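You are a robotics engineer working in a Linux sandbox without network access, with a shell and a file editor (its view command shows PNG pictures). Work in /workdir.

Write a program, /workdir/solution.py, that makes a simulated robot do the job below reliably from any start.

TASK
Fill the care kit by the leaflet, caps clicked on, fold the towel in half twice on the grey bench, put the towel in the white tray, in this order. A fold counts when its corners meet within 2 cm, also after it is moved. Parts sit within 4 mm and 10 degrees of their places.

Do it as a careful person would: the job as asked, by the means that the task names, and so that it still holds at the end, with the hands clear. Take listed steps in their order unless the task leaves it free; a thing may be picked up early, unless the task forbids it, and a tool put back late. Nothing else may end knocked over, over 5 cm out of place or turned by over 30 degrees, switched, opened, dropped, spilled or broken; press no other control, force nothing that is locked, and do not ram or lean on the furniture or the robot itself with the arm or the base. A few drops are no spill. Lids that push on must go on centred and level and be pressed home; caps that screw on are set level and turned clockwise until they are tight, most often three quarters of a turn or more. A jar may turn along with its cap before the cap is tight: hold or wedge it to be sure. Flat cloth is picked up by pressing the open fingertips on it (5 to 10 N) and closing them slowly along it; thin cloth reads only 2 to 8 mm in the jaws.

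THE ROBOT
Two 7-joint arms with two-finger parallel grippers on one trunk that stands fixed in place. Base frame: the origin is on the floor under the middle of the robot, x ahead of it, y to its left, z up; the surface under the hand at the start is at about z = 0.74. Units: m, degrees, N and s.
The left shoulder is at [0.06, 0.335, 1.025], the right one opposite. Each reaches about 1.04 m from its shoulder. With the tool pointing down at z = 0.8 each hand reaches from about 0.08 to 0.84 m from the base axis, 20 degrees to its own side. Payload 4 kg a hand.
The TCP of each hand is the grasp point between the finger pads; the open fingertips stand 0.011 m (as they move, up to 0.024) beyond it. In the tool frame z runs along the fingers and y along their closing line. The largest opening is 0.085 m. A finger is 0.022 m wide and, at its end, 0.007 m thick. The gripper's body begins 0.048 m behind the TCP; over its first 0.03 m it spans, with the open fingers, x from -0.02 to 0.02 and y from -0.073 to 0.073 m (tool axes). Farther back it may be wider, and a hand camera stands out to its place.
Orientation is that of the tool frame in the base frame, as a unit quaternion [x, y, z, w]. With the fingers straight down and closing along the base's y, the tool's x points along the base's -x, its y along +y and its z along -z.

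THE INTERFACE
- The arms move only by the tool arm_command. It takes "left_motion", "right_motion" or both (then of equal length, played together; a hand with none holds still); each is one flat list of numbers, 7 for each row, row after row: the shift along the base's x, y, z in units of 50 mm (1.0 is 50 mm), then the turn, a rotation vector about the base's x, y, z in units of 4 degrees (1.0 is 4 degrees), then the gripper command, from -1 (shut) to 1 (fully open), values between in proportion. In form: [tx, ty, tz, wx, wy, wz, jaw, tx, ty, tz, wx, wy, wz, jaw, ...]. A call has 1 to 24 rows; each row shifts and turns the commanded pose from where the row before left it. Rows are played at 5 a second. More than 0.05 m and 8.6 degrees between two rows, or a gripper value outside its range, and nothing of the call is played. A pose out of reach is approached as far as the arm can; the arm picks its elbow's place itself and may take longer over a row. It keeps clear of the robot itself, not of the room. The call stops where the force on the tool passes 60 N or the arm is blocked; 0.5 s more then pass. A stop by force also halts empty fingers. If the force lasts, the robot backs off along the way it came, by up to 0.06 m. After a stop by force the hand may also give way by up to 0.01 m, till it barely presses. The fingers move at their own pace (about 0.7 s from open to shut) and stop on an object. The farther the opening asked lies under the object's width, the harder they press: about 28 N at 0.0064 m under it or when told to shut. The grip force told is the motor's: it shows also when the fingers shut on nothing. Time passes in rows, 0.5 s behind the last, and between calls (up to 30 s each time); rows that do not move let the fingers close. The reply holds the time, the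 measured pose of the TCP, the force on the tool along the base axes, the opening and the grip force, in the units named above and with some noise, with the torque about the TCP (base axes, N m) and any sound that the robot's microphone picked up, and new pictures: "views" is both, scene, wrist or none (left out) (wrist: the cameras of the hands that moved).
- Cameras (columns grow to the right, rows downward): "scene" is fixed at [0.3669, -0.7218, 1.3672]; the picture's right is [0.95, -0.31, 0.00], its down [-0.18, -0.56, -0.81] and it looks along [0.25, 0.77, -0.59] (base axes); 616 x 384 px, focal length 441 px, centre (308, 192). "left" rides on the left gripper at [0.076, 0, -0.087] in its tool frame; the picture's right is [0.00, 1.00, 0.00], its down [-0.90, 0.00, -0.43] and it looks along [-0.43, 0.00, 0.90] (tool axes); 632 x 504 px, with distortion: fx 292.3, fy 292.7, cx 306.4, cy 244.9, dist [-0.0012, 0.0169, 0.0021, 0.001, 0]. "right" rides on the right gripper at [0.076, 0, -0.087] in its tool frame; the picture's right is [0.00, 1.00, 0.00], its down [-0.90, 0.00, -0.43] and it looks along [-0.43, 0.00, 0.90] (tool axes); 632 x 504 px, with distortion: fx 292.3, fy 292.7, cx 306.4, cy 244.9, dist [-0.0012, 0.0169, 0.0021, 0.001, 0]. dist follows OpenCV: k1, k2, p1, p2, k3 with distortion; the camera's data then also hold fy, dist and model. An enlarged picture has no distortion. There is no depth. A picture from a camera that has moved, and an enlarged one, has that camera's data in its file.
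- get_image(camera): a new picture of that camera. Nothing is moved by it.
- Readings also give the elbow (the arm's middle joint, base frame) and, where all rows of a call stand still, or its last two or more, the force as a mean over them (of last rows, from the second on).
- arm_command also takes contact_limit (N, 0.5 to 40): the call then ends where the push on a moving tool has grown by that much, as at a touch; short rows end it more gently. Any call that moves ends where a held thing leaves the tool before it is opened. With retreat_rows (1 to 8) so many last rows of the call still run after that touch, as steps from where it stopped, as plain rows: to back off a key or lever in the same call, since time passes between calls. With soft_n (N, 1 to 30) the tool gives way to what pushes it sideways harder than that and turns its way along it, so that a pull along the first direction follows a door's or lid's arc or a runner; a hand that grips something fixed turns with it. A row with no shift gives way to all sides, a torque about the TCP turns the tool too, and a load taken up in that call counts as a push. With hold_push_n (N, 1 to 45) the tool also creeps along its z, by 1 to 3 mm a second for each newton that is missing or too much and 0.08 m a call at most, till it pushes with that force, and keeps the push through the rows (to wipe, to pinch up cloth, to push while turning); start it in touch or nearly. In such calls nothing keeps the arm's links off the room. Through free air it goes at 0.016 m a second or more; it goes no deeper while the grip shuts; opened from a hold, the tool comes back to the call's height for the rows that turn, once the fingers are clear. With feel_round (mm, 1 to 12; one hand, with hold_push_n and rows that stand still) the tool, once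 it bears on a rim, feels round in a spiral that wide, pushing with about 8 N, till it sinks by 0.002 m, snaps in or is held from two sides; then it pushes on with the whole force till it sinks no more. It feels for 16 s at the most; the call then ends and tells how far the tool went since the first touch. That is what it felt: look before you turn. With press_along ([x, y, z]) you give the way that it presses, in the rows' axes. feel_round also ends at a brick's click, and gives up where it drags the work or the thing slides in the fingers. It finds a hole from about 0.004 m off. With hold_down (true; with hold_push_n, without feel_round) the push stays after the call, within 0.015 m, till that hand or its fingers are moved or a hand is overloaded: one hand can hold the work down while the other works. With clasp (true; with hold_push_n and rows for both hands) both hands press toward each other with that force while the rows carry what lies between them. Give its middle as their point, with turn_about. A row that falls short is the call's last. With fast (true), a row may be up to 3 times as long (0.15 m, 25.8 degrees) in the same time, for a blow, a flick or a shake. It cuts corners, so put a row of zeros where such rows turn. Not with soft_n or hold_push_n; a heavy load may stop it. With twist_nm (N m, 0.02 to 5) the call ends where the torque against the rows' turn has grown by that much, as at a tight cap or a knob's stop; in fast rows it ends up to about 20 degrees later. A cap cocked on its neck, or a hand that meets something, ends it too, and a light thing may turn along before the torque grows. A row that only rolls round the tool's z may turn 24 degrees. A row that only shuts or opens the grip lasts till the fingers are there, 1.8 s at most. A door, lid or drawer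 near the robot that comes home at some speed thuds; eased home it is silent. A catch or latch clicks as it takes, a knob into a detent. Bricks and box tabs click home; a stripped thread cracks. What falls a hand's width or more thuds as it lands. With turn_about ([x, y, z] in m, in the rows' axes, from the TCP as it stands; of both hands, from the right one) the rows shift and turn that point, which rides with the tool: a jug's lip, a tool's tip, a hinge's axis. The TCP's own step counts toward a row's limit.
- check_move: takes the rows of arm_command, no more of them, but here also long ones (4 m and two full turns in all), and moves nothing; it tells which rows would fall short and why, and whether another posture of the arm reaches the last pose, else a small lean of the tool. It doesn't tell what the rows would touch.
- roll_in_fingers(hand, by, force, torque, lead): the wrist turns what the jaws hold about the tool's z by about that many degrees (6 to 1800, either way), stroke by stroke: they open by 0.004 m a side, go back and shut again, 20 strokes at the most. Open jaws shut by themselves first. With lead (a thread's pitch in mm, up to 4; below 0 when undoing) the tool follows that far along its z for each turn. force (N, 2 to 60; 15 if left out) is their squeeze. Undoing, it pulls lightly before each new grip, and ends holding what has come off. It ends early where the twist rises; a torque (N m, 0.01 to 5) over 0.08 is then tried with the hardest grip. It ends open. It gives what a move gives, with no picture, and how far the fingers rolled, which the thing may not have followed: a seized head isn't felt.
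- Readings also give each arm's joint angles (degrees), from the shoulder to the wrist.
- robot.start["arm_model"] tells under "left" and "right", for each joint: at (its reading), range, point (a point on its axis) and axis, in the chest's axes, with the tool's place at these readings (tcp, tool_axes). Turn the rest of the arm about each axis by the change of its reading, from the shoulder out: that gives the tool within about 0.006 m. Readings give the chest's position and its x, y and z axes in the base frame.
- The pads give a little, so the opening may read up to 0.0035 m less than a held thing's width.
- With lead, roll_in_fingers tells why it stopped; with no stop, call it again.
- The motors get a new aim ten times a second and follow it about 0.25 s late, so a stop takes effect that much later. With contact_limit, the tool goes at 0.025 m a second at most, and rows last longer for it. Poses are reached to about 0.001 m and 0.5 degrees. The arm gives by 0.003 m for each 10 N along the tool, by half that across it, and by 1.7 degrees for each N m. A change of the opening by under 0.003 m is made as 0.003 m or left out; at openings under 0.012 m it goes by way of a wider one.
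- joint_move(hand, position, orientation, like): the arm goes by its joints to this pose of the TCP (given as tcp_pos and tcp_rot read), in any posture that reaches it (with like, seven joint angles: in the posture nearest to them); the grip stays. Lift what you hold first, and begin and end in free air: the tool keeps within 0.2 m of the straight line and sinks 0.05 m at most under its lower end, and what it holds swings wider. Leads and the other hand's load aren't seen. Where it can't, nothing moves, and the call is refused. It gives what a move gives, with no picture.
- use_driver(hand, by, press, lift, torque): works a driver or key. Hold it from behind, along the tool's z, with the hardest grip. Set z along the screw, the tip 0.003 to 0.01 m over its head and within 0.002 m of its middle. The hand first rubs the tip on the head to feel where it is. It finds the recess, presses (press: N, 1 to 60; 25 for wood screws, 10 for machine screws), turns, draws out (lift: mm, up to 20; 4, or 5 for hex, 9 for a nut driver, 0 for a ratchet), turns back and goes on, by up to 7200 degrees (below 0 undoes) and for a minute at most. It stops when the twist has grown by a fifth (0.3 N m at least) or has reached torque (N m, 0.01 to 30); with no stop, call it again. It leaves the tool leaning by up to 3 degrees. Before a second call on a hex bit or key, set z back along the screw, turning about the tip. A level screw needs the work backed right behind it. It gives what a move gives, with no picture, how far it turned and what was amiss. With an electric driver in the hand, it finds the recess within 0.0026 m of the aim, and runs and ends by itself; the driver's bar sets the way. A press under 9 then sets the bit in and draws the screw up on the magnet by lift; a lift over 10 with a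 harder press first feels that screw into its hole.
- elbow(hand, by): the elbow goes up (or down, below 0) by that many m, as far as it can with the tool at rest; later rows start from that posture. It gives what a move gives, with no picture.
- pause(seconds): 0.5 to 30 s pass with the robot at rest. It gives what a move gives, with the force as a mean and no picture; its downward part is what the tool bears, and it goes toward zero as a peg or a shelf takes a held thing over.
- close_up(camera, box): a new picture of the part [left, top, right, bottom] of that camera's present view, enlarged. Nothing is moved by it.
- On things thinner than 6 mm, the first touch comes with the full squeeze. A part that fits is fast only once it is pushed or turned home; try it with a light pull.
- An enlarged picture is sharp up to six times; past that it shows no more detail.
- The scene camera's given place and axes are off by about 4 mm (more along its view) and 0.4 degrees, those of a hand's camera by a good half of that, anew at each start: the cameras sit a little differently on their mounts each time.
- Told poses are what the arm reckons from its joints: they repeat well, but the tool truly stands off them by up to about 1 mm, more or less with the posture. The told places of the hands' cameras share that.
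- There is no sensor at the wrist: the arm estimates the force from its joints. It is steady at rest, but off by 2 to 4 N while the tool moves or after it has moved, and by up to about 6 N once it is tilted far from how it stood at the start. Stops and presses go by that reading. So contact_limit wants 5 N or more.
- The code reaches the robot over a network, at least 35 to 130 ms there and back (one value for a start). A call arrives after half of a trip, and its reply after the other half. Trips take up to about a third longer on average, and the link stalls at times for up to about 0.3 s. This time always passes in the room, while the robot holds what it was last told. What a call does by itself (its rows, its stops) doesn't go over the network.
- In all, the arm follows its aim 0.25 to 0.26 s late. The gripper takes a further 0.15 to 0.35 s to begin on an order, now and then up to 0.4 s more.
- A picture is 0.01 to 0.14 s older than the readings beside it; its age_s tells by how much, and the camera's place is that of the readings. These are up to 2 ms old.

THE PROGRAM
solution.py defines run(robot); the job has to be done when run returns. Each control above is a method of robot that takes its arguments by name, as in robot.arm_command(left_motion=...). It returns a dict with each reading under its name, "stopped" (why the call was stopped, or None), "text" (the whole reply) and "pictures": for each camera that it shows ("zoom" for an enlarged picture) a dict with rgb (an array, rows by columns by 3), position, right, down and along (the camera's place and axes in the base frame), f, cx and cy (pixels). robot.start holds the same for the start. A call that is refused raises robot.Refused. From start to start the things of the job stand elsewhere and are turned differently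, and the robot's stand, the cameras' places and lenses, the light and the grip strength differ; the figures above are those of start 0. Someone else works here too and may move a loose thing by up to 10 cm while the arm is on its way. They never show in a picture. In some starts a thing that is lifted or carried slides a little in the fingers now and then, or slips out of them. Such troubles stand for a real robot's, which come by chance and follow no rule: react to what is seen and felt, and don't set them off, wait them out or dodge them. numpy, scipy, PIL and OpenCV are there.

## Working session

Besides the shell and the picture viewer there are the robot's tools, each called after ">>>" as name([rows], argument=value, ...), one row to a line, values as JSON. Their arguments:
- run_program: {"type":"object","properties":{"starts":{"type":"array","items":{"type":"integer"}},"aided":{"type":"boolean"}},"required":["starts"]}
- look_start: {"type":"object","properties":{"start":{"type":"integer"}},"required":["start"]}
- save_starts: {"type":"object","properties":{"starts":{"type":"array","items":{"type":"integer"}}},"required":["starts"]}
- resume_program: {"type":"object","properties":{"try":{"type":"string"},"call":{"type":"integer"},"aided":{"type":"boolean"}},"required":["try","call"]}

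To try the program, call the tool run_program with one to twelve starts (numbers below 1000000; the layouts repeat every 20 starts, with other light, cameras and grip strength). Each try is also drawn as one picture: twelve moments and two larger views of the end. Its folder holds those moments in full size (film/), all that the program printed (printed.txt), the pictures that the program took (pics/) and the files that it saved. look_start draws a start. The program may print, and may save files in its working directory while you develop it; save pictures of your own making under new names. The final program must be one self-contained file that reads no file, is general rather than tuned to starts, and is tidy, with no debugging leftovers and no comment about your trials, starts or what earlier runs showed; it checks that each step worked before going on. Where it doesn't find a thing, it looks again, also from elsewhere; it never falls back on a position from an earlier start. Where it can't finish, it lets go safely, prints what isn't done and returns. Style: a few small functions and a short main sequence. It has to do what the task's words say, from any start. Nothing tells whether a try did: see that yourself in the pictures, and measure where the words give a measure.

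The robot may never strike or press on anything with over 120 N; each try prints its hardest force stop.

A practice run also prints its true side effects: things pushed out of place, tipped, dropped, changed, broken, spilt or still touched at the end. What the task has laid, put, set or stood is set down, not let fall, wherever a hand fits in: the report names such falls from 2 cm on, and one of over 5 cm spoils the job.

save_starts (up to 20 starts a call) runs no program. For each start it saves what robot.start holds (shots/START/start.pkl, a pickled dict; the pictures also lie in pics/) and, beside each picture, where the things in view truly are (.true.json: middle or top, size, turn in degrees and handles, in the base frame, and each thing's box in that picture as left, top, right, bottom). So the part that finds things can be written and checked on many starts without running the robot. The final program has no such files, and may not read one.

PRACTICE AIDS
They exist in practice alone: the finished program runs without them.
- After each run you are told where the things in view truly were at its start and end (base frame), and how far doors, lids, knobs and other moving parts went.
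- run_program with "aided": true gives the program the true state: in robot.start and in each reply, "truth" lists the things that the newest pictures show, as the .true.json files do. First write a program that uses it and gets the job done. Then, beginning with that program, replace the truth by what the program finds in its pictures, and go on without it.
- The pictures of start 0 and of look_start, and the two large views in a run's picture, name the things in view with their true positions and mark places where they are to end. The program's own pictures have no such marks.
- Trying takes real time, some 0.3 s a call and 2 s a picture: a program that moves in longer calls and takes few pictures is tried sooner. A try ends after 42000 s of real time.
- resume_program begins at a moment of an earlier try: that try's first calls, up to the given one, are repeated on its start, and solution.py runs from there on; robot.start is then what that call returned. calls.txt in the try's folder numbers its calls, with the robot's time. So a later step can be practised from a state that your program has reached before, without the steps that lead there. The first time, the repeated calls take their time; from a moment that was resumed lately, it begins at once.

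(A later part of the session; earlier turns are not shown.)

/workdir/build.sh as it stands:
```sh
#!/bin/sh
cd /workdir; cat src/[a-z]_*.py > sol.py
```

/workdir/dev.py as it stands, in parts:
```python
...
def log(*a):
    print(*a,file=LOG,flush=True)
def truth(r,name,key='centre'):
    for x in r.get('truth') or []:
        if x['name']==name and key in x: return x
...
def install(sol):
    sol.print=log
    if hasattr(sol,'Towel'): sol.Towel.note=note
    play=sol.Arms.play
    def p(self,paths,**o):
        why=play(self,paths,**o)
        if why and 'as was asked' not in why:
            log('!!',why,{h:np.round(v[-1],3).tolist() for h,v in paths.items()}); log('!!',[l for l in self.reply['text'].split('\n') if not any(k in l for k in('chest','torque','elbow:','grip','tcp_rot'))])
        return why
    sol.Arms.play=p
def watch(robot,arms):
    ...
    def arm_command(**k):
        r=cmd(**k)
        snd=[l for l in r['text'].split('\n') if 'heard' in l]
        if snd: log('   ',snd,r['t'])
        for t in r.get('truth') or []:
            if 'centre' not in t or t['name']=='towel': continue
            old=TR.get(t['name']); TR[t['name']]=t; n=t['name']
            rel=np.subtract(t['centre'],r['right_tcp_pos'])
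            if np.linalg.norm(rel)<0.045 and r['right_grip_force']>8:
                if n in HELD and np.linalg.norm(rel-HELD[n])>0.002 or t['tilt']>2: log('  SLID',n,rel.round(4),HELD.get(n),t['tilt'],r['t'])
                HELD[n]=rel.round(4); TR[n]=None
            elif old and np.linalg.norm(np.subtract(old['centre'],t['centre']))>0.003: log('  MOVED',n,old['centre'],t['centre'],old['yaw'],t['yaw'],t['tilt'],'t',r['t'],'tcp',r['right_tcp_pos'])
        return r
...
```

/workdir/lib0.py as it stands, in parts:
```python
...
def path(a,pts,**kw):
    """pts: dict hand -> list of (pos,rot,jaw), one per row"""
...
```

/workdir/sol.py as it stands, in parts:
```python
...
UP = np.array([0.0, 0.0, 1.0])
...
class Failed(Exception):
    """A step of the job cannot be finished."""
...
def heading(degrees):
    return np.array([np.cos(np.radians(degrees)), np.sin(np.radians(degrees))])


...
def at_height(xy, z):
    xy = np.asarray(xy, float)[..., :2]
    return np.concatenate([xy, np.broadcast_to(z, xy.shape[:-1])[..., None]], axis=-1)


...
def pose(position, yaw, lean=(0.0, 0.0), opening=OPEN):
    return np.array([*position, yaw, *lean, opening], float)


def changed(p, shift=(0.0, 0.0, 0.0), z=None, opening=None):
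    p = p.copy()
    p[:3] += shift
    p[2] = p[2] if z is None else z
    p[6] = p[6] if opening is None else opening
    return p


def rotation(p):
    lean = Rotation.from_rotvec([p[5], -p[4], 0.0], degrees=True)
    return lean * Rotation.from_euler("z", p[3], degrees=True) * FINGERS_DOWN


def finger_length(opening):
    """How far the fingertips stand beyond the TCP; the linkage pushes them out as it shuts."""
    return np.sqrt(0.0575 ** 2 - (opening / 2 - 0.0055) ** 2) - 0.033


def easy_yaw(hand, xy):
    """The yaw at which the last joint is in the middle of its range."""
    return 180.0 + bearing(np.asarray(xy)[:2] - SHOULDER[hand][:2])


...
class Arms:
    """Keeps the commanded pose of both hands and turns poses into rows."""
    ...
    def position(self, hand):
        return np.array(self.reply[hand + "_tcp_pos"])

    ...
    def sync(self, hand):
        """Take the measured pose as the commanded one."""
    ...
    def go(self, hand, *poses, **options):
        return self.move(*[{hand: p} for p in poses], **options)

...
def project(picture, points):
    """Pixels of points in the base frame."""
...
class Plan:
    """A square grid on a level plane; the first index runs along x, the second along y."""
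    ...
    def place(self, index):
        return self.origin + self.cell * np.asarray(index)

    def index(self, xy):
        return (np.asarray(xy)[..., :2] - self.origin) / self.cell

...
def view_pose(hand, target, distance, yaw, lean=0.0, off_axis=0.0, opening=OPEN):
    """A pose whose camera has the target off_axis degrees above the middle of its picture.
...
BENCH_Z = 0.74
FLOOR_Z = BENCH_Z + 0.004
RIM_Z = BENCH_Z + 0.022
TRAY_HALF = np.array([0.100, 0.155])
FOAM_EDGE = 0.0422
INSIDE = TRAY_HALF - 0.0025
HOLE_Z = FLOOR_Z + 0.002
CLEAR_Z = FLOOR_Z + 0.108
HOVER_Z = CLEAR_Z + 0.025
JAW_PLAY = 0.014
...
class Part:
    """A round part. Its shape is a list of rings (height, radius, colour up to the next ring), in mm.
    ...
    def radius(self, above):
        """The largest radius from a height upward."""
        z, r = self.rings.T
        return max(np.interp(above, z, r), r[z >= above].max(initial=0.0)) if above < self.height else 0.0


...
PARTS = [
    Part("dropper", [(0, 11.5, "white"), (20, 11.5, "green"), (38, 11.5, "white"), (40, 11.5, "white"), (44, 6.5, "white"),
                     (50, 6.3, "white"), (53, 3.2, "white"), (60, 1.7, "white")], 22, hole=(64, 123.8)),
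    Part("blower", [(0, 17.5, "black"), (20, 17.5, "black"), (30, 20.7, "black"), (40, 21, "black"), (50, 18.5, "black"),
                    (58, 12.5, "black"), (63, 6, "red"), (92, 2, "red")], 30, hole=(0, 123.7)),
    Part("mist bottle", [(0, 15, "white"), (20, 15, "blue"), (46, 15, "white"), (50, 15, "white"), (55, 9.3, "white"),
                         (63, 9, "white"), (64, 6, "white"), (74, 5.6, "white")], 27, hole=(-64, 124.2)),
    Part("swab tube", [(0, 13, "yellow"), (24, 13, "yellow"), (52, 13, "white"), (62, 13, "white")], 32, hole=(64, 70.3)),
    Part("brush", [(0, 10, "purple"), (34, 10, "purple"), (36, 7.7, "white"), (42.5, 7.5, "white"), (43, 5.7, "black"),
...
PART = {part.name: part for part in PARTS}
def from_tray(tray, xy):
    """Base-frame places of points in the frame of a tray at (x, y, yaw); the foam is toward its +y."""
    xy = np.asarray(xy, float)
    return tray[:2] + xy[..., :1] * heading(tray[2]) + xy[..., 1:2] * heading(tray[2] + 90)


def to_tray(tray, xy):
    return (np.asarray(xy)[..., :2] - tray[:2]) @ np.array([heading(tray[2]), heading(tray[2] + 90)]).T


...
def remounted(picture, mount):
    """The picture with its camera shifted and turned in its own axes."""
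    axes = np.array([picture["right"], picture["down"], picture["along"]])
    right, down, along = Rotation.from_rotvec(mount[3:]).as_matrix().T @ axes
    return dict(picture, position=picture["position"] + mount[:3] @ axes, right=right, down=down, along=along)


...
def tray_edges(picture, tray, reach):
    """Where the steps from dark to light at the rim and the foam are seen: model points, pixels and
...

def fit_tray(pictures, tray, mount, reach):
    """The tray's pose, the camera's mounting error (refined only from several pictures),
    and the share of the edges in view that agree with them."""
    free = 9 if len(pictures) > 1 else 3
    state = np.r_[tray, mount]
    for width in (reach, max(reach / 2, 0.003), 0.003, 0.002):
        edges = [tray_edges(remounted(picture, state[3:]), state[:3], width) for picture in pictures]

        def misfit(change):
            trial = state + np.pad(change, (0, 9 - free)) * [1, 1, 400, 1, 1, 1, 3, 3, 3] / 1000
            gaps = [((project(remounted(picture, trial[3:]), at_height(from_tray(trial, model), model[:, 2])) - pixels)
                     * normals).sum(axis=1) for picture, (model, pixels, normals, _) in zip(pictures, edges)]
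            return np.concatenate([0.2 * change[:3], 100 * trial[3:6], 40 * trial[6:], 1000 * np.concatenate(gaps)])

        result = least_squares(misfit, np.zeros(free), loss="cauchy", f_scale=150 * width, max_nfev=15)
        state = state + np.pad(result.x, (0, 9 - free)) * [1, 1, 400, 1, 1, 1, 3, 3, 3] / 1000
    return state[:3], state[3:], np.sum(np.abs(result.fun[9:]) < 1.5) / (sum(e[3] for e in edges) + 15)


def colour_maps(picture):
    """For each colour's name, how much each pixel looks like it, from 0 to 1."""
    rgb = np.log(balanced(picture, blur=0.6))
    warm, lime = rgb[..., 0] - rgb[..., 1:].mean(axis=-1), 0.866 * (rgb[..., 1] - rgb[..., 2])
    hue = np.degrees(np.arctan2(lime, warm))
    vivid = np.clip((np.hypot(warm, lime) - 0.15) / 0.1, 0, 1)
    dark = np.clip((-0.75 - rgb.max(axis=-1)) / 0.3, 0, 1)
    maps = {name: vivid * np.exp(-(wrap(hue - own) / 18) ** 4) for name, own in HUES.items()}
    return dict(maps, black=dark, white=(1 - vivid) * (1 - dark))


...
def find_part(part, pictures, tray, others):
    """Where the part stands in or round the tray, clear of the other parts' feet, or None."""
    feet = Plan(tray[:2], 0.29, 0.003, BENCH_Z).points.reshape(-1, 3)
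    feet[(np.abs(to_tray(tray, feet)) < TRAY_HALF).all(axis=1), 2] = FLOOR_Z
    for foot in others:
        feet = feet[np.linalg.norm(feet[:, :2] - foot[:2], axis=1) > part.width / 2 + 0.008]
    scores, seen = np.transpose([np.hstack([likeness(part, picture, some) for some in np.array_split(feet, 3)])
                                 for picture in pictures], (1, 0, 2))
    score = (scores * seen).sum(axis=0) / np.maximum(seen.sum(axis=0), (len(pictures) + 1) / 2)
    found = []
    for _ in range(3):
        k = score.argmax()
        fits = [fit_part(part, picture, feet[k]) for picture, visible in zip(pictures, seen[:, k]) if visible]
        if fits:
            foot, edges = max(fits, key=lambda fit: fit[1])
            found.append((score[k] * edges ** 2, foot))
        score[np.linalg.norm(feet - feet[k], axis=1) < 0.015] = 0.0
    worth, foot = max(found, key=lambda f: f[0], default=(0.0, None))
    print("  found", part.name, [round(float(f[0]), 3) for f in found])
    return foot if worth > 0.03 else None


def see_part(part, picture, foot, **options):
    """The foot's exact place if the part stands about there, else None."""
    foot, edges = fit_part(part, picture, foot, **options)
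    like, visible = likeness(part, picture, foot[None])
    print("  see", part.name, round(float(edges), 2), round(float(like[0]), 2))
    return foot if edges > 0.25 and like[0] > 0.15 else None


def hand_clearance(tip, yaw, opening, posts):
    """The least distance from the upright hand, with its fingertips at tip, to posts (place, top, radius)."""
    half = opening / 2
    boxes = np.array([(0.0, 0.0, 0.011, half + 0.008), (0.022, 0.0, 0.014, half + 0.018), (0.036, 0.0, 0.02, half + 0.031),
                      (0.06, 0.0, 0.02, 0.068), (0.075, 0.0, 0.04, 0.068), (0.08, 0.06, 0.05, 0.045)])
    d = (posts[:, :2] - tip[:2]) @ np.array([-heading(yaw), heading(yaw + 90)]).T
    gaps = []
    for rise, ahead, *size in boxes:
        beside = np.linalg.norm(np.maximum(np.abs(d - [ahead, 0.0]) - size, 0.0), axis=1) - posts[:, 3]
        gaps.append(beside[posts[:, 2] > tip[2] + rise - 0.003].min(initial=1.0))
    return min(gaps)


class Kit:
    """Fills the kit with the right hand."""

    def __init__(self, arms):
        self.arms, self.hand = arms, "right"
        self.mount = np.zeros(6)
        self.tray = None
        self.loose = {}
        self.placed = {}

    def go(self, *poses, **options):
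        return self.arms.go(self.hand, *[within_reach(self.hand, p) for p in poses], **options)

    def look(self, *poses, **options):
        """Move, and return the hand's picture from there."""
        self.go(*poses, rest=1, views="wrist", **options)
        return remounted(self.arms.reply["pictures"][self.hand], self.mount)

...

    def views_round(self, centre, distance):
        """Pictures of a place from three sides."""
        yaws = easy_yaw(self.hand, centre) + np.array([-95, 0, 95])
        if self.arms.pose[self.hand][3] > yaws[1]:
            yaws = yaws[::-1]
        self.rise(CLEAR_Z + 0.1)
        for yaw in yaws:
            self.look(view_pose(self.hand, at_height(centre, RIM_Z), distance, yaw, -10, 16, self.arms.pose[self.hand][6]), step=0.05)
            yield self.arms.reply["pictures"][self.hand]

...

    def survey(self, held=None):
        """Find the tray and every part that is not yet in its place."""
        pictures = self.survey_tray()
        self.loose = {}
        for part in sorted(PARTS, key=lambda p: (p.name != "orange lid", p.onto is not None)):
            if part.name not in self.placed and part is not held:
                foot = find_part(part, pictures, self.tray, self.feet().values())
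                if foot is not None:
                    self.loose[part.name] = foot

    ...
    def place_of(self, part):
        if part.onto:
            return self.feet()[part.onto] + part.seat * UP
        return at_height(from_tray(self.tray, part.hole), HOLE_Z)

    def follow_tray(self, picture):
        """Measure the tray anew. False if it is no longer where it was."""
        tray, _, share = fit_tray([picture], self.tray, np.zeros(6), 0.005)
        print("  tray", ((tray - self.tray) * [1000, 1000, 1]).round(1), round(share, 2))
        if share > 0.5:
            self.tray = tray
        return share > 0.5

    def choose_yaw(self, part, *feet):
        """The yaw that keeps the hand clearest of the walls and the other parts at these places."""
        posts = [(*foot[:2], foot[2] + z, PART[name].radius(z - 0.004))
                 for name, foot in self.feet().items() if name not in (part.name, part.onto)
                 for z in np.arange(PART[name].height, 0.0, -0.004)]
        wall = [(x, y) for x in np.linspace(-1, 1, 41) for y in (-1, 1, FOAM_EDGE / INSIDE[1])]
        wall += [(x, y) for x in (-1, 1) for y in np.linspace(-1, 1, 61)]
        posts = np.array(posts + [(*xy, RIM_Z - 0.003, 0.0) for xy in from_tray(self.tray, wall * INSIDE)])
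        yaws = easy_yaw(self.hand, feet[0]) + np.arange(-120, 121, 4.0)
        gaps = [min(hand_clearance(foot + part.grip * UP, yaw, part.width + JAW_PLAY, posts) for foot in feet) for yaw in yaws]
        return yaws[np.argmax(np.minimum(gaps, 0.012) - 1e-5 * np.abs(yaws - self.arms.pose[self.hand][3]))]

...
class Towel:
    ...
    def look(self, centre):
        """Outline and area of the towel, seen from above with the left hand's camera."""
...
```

View /workdir/viz/a.png

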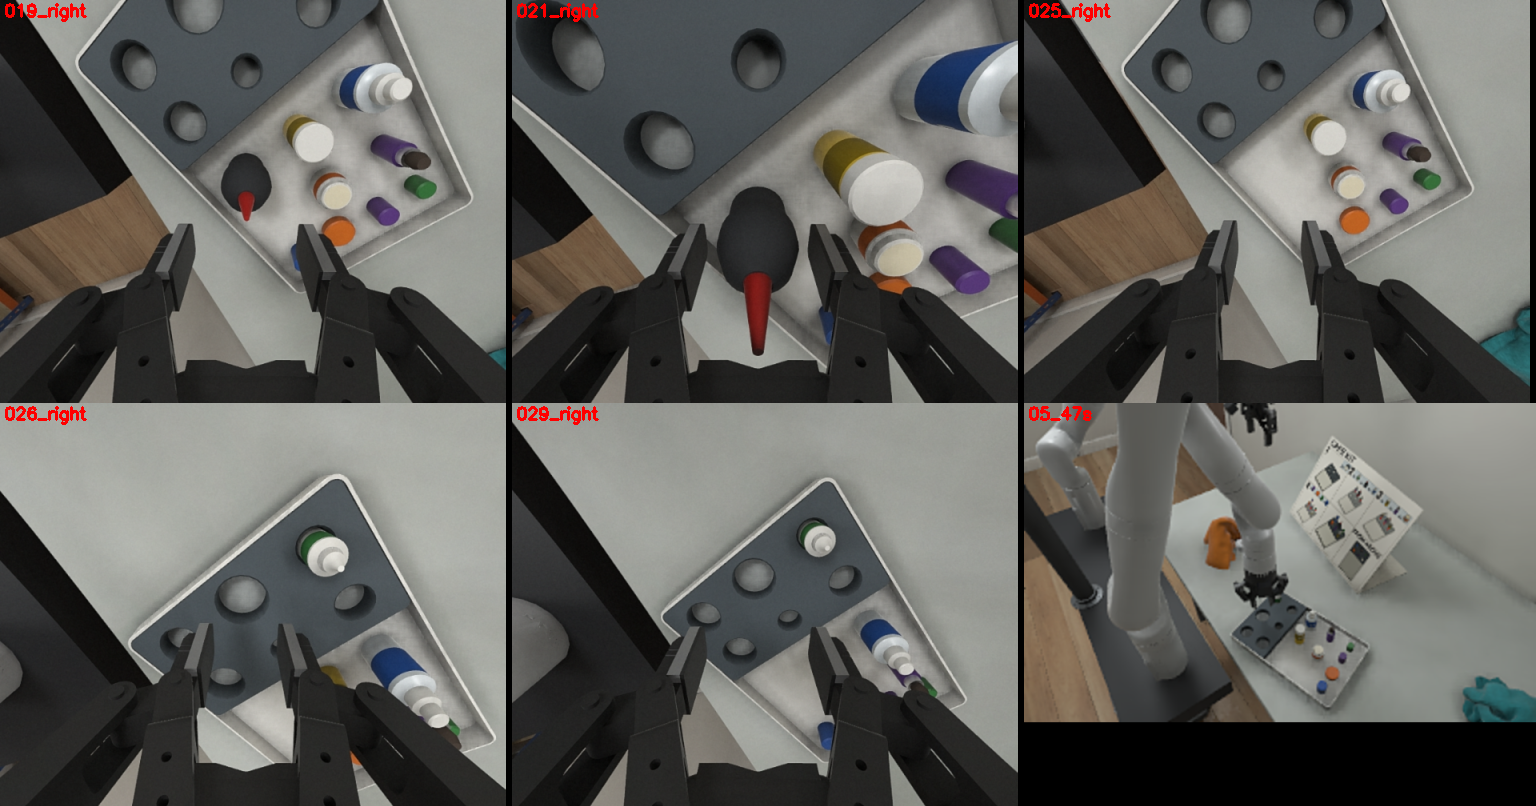

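```bash
cd /workdir
python3 - <<'EOF'
s=open('src/b_kit.py').read()
i=s.index('def fit_tray('); j=s.index('def colour_maps(')
s=s[:i]+'''def fit_tray(pictures, tray, mount, reach):
    """The tray's pose, the camera's mounting error (refined only from several pictures),
    and the share of the edges in view that agree with them."""
    steps = np.diag([0.001, 0.001, 0.4, 0.001, 0.001, 0.001, 0.003, 0.003, 0.003])[:9 if len(pictures) > 1 else 3]
    state = np.r_[tray, mount]
    for width in (reach, max(reach / 2, 0.003), 0.003, 0.002):
        edges = [tray_edges(remounted(picture, state[3:]), state[:3], width) for picture in pictures]

        def gaps(trial):
            return 1000 * np.concatenate([
                ((project(remounted(picture, trial[3:]), at_height(from_tray(trial, model), model[:, 2])) - pixels) * normals).sum(axis=1)
                for picture, (model, pixels, normals, _) in zip(pictures, edges)])

        def misfit(change):
            trial, soft = state + change @ steps, 200 * width
            return np.r_[soft * np.arctan(gaps(trial) / soft), 0.2 * change[:3], 500 * trial[3:6], 400 * trial[6:]]

        state = state + least_squares(misfit, np.zeros(len(steps)), max_nfev=15).x @ steps
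    return state[:3], state[3:], np.sum(np.abs(gaps(state)) < 1.5) / (sum(edge[3] for edge in edges) + 15)


'''+s[j:]
s=s.replace("""    feet[(np.abs(to_tray(tray, feet)) < TRAY_HALF).all(axis=1), 2] = FLOOR_Z
""","""    within = to_tray(tray, feet)
    feet[:, 2] = np.select([(np.abs(within) > TRAY_HALF).any(axis=1), within[:, 1] < FOAM_EDGE], [BENCH_Z, FLOOR_Z], RIM_Z)
    if part.hole is not None:
        feet[np.linalg.norm(within - part.hole, axis=1) < 0.004, 2] = HOLE_Z
""")
i=s.index('def hand_clearance'); j=s.index('class Kit:')
s=s[:i]+'''def hand_gaps(xy, yaw, opening, posts):
    """For each box of the upright hand: how far above the fingertips it begins, and its level
    distance to each post (x, y, top, radius) when the hand stands at xy."""
    half = opening / 2
    d = np.abs((posts[:, :2] - xy[..., None, :2]) @ np.array([-heading(yaw), heading(yaw + 90)]).T)
    for rise, *size in ((0.0, 0.011, half + 0.008), (0.022, 0.014, half + 0.018), (0.036, 0.02, half + 0.031),
                        (0.06, 0.02, 0.068), (0.078, 0.11, 0.068)):
        yield rise, np.linalg.norm(np.maximum(d - size, 0.0), axis=-1) - posts[:, 3]


def low_route(part, yaw, source, target, posts):
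    """Places for a held part's foot that lead from over source to over target as low as the posts allow."""
    plan = Plan((source + target) / 2, np.linalg.norm(source - target) / 2 + 0.03, 0.005, 0.0)
    reach = np.linalg.norm(plan.points[..., None, :2] - posts[:, :2], axis=-1) - posts[:, 3] - part.radius(0.0)
    needed = np.max([np.where(gap < 0.009, posts[:, 2] - rise - part.grip, RIM_Z).max(axis=-1, initial=RIM_Z)
                     for rise, gap in [(-part.grip, reach), *hand_gaps(plan.points, yaw, part.width, posts)]], axis=0) + 0.006
    corners = plan.points[::2, ::2].reshape(-1, 3)[:, :2]
    heights, costs = [], 0.0
    for end in (source, target):
        cells = np.round(plan.index(np.linspace(end[:2], corners, 50))).astype(int)
        heights.append(needed[cells[..., 0], cells[..., 1]].max(axis=0))
        costs += (np.linalg.norm(corners - end[:2], axis=1) + 0.02) * (heights[-1] - FLOOR_Z)
    k = np.argmin(costs)
    return [at_height(xy, z[k]) for xy, z in zip((source, corners[k], corners[k], target), np.repeat(heights, 2, axis=0))]


'''+s[j:]
i=s.index('    def views_round('); j=s.index('    def survey(self')
s=s[:i]+'''    def views_round(self, tray, distance):
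        """Pictures of a place from three sides, then of both ends of the tray from low down."""
        hand, opening = self.hand, self.arms.pose[self.hand][6]
        yaws = easy_yaw(hand, tray) + np.array([-95, 0, 95])
        if self.arms.pose[hand][3] > yaws[1]:
            yaws = yaws[::-1]
        poses = [view_pose(hand, at_height(from_tray(tray, [0.0, y]), RIM_Z), distance, yaw, lean, 16, opening)
                 for yaw, y, lean in zip(yaws, (0.0, -0.04, 0.0), (-10, -4, -10))]
        poses += [pose(at_height(from_tray(tray, [0.0, y]), HOVER_Z + distance - 0.3), yaw, opening=opening)
                  for yaw, y in ((yaws[2], -0.1), (yaws[2], 0.1), (yaws[1], 0.1))]
        self.rise(CLEAR_Z + 0.1)
        for p in poses:
            self.look(p, step=0.05)
            yield self.arms.reply["pictures"][hand]

    def survey_tray(self):
        """Find the tray, and measure it and the camera's mounting in pictures from all round it."""
        pictures = list(self.arms.reply.get("pictures", {}).values())[::-1]
        searches = [np.array([x, y, 0.0]) for x, y in ((0.5, -0.3), (0.45, 0.0), (0.45, -0.55))]
        for _ in range(6):
            found = next((tray for tray in map(find_tray, pictures) if tray is not None), None)
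            guess = self.tray if found is None else found
            if guess is None and not searches:
                break
            pictures = list(self.views_round(searches.pop(0), 0.42) if guess is None else self.views_round(guess, 0.32))
            self.tray = None
            if guess is not None:
                tray, mount, share = fit_tray(pictures, guess, self.mount, 0.012)
                print("survey", tray.round(4).tolist(), (mount * 1000).round(1), round(share, 2))
                if share > 0.7:
                    self.tray, self.mount = tray, mount
                    return [remounted(picture, mount) for picture in pictures[:3]]
        raise Failed("the tray was not found")

'''+s[j:]
i=s.index('    def choose_yaw(')
s=s[:i]+'''    def posts(self, *without):
        """The parts as upright posts: x, y, top and radius."""
        return np.array([(*foot[:2], foot[2] + z, PART[name].radius(z - 0.005))
                         for name, foot in self.feet().items() if name not in without
                         for z in np.arange(PART[name].height, 0.0, -0.005)]).reshape(-1, 4)

    def choose_yaw(self, part, *feet):
        """The yaw that keeps the hand clearest of the walls and the other parts at these places."""
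        wall = [(x, y) for x in np.linspace(-1, 1, 41) for y in (-1, 1, FOAM_EDGE / INSIDE[1])]
        wall += [(x, y) for x in (-1, 1) for y in np.linspace(-1, 1, 61)]
        posts = np.vstack([self.posts(part.name, part.onto), [(*xy, RIM_Z - 0.003, 0.0) for xy in from_tray(self.tray, wall * INSIDE)]])
        yaws = easy_yaw(self.hand, feet[0]) + np.arange(-120, 121, 4.0)
        gaps = [min(gap[posts[:, 2] > foot[2] + part.grip + rise - 0.003].min(initial=0.012)
                    for foot in feet for rise, gap in hand_gaps(foot, yaw, part.width + JAW_PLAY, posts)) for yaw in yaws]
        return yaws[np.argmax(gaps - 1e-5 * np.abs(yaws - self.arms.pose[self.hand][3]))]

    def holds(self, part):
        return abs(self.arms.width(self.hand) - part.width) < 0.004

    def holding(self, foot):
        """The pose that has the held part's foot at a place."""
        return pose(foot - rotation(pose(UP, self.yaw)).apply(self.offset), self.yaw, opening=self.arms.pose[self.hand][6])

    def pick(self, part):
        """Look at the part from above and again between the fingers, then grip it. Returns its place."""
        foot = self.loose[part.name]
        self.yaw = self.choose_yaw(part, foot, self.place_of(part))
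        self.rise(HOVER_Z)
        foot = see_part(part, self.look(pose(at_height(foot, HOVER_Z), self.yaw, opening=part.width + JAW_PLAY), step=0.05), foot)
        if foot is None:
            return None
        grip = pose(foot + (part.grip + finger_length(part.width)) * UP, self.yaw, opening=part.width + JAW_PLAY)
        self.go(changed(grip, 0.05 * UP), step=0.03)
        picture = self.look(grip, step=0.01, contact_limit=10)
        foot = None if self.arms.reply["stopped"] else see_part(part, picture, foot, reach=0.004)
        if foot is None:
            return None
        self.go(changed(grip, opening=part.width - 0.007))
        self.offset = rotation(grip).inv().apply(foot - self.arms.position(self.hand)) * [1, 0, 1]
        return foot if self.holds(part) else None

    def carry(self, part, source, target):
        """Take the held part from over one place to over another. Returns the picture from there."""
        route = low_route(part, self.yaw, source, target, self.posts(part.name))
        print("  route", [round(float(p[2] - FLOOR_Z), 3) for p in route[1:3]])
        return self.look(*map(self.holding, route), step=0.02)

    def aim(self, part, picture):
        """Where the held part's foot has to go, by the picture from just over its place; None if
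        the part is askew in the fingers or the place is not there."""
        turn = rotation(self.arms.pose[self.hand])
        held = self.arms.position(self.hand) + turn.apply(self.offset)
        seen = see_part(part, picture, held, axes=(turn.apply([0, 1, 0]), UP), reach=0.01)
        if seen is None or not self.follow_tray(picture):
            return None
        target = self.place_of(part)
        if part.onto:
            base = see_part(PART[part.onto], picture, self.feet()[part.onto], reach=0.003)
            target = target if base is None else base + part.seat * UP
        print("  aim", (turn.inv().apply([seen - held, target - self.place_of(part)]) * 1000).round(1).tolist())
        self.note(part, target - seen)
        return target - (seen - held) * [1, 1, seen[2] < held[2] - 0.003]

    def note(self, part, shift):
        pass

    def lower(self, goal, force, step=0.004):
        """Go down to a touch. Returns how far above the goal that was."""
        self.go(changed(goal, -0.006 * UP), step=step, contact_limit=force)
        return self.arms.position(self.hand)[2] - goal[2]

    def snapped(self):
        return "snap" in self.arms.reply["text"]

    def put(self, part, target):
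        """Lower the held part into its hole or onto its neck. Returns whether it went home."""
        goal = self.holding(target)
        self.go(changed(goal, z=self.arms.pose[self.hand][2]))
        above = self.lower(goal, 7)
        print("  above", round(above, 4))
        if above > 0.006:
            self.go(self.arms.pose[self.hand], rest=2, hold_push_n=8, feel_round=4)
            self.arms.sync(self.hand)
            print("  felt")
        if part.onto and not self.snapped():
            self.lower(changed(self.arms.pose[self.hand], z=goal[2] - 0.008), 15, 0.002)
        return self.snapped() or not part.onto

    def release(self, part):
        """Let go and go up. Returns the picture from there."""
        self.go(changed(self.arms.pose[self.hand], opening=part.width + JAW_PLAY))
        here = self.arms.pose[self.hand]
        return self.look(changed(here, 0.04 * UP), changed(here, z=HOVER_Z), step=0.03)

    def press(self, part):
        """Press a cap home with the shut fingertips. Returns whether it clicked."""
        top = pose(self.place_of(part) + (part.height + finger_length(0.0)) * UP, self.yaw, opening=0.0)
        self.go(changed(top, z=HOVER_Z), rest=1)
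        self.go(changed(top, 0.015 * UP), step=0.02)
        for force in (30, 40):
            self.lower(changed(top, -0.025 * UP), force, 0.003)
            if self.snapped():
                break
        clicked = self.snapped()
        self.rise(HOVER_Z)
        return clicked

    def fit(self, part):
        """One try at bringing a part to its place, checked by eye."""
        source = self.pick(part)
        if source is None:
            self.release(part)
            return False
        picture = self.carry(part, source, self.place_of(part))
        target = self.aim(part, picture) if self.holds(part) else None
        if target is None:
            if self.holds(part):
                self.carry(part, self.place_of(part), source)
                self.lower(self.holding(source), 7)
            self.release(part)
            return False
        del self.loose[part.name]
        home = self.put(part, target)
        picture = self.release(part)
        self.follow_tray(picture)
        foot = see_part(part, picture, self.place_of(part))
        if foot is None or np.linalg.norm(foot - self.place_of(part)) > 0.004 or not (home or self.press(part)):
            return False
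        self.placed[part.name] = np.r_[to_tray(self.tray, foot), foot[2]]
        return True

    def fill(self):
        self.survey()
        for part in PARTS:
            for _ in range(4):
                print(part.name)
                if part.name in self.loose and self.fit(part):
                    break
                self.survey()
            else:
                raise Failed(f"the {part.name} is not in its place")
'''
s=s.replace("        self.placed = {}\n","        self.placed = {}\n        self.yaw, self.offset = 0.0, np.zeros(3)\n")
s=s.replace("    def survey(self, held=None):","    def survey(self):").replace(" and part is not held:",":")
# order within step 2 that leaves a low way for each part
i=s.index('    Part("dropper"'); j=s.index('    Part("blower"'); k=s.index('    Part("swab tube"')
s=s[:i]+s[j:k]+s[i:j]+s[k:]
i=s.index('    Part("blower"'); j=s.index('    Part("mist bottle"'); k=s.index('    Part("dropper"')
s=s[:i]+s[j:k]+s[i:j]+s[k:]
open('src/b_kit.py','w').write(s)
s=open('dev.py').read()
s=s.replace("""            if np.linalg.norm(rel)<0.045 and r['right_grip_force']>8:
                if n in HELD and np.linalg.norm(rel-HELD[n])>0.002 or t['tilt']>2: log('  SLID',n,rel.round(4),HELD.get(n),t['tilt'],r['t'])
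                HELD[n]=rel.round(4); TR[n]=None""","""            if np.linalg.norm(rel[:2])<0.012 and r['right_grip_force']>8: TR[n]=None""")
s=s.replace("log('!!',[l for l in","(lambda *a: None)('!!',[l for l in")
s+='''
def kitnote(self,part,shift):
    import kd,sol
    r=self.arms.reply; a=truth(r,kd.NAMES[part.name])
    if not a: return
    if part.onto: b=np.array(truth(r,kd.NAMES[part.onto])['centre'][:2])
    else: return log('  true tilt',a['tilt'])
    R=sol.rotation(self.arms.pose['right']).inv()
    log('  aimerr',(R.apply(sol.at_height(shift[:2]-(b-a['centre'][:2]),0.))*1000).round(1)[:2].tolist(),a['tilt'])
'''
s=s.replace("    play=sol.Arms.play","    if hasattr(sol,'Kit'): sol.Kit.note=kitnote\n    play=sol.Arms.play")
open('dev.py','w').write(s)
EOF
./build.sh; python3 - <<'EOF'
import sys; sys.path.insert(0,'/workdir')
from sol import *
import time
print([p.name for p in PARTS])
PL={'mist bottle':(60,4),'blower':(-54,2),'dropper':(-60,-58),'grease pot':(0,-58),'brush':(60,-58),'swab tube':(7,4),'blue cap':(-66,-114),'green cap':(68,-114),'orange lid':(-19,-114),'purple cap':(28,-114)}
class A: pose={'right':pose(UP,200)}
for ty in (0,37):
  k=Kit(A); k.tray=np.array([.5,-.3,ty]); k.loose={n:at_height(from_tray(k.tray,np.array(v)/1000),FLOOR_Z) for n,v in PL.items()}
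  for p in PARTS:
    t=time.time(); s=k.loose[p.name]; y=k.choose_yaw(p,s,k.place_of(p)); A.pose['right'][3]=y
    r=low_route(p,y,s,k.place_of(p),k.posts(p.name)); print(p.name,round(y-ty),(to_tray(k.tray,r[1])*1000).round(),[round((q[2]-FLOOR_Z)*1000) for q in r[1:3]],round(time.time()-t,1),end='; ')
    f=k.place_of(p); del k.loose[p.name]; k.placed[p.name]=np.r_[to_tray(k.tray,f),f[2]]
  print()
EOF
```

```text
['mist bottle', 'blower', 'dropper', 'swab tube', 'brush', 'grease pot', 'purple cap', 'orange lid', 'green cap', 'blue cap']
mist bottle 200 [13. 69.] [24, 24] 0.0; blower 209 [-12.  98.] [24, 24] 0.0; dropper 209 [-38.  23.] [24, 46] 0.1; swab tube 225 [31. 32.] [24, 24] 0.0; brush 233 [30.  5.] [24, 24] 0.0; grease pot 125 [-32.   6.] [24, 24] 0.0; purple cap 142 [19. 42.] [26, 66] 0.1; orange lid 137 [-56.  23.] [28, 42] 0.1; green cap 163 [116.  95.] [24, 68] 0.1; blue cap 180 [-115.  105.] [24, 82] 0.1; 
mist bottle 152 [53. 29.] [24, 24] 0.0; blower 140 [-16.  86.] [24, 24] 0.0; dropper 141 [-26.  29.] [24, 24] 0.1; swab tube 140 [16. 20.] [24, 24] 0.0; brush 54 [30.  5.] [24, 24] 0.0; grease pot 54 [-32.   6.] [24, 24] 0.0; purple cap 39 [-15.  30.] [24, 66] 0.0; orange lid 43 [-54.  19.] [24, 42] 0.1; green cap 165 [118.  91.] [24, 68] 0.1; blue cap 179 [-113.   91.] [24, 82] 0.1; 
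```

```bash
cd /workdir && ls && wc -l src/*.py && cat solution.py
```

```text
__pycache__
build.sh
cal011.pkl
dev.py
exp_kit1.py
exp_towel1.py
fake.py
kd.py
kin.py
lib0.py
m1.py
m2.py
m3.py
m4.py
mont.py
pics
runs
shots
sol.py
solution.py
src
start0
t1.py
t2.py
t3.py
t4.py
truth.py
viz
vz.py
  242 src/a_base.py
  518 src/b_kit.py
  264 src/c_towel.py
 1024 total
import sys; sys.path.insert(0,'/workdir')
import sol, dev, json, re, kd
from sol import *
dev.install(sol)
def run(robot):
    arms=Arms(robot); kit=Kit(arms)
    dev.watch(robot,arms)
    try: kit.fill(); dev.log('KIT DONE',arms.reply['t'])
    except Failed as e: print('failed',e); dev.log('FAILED',e)
```

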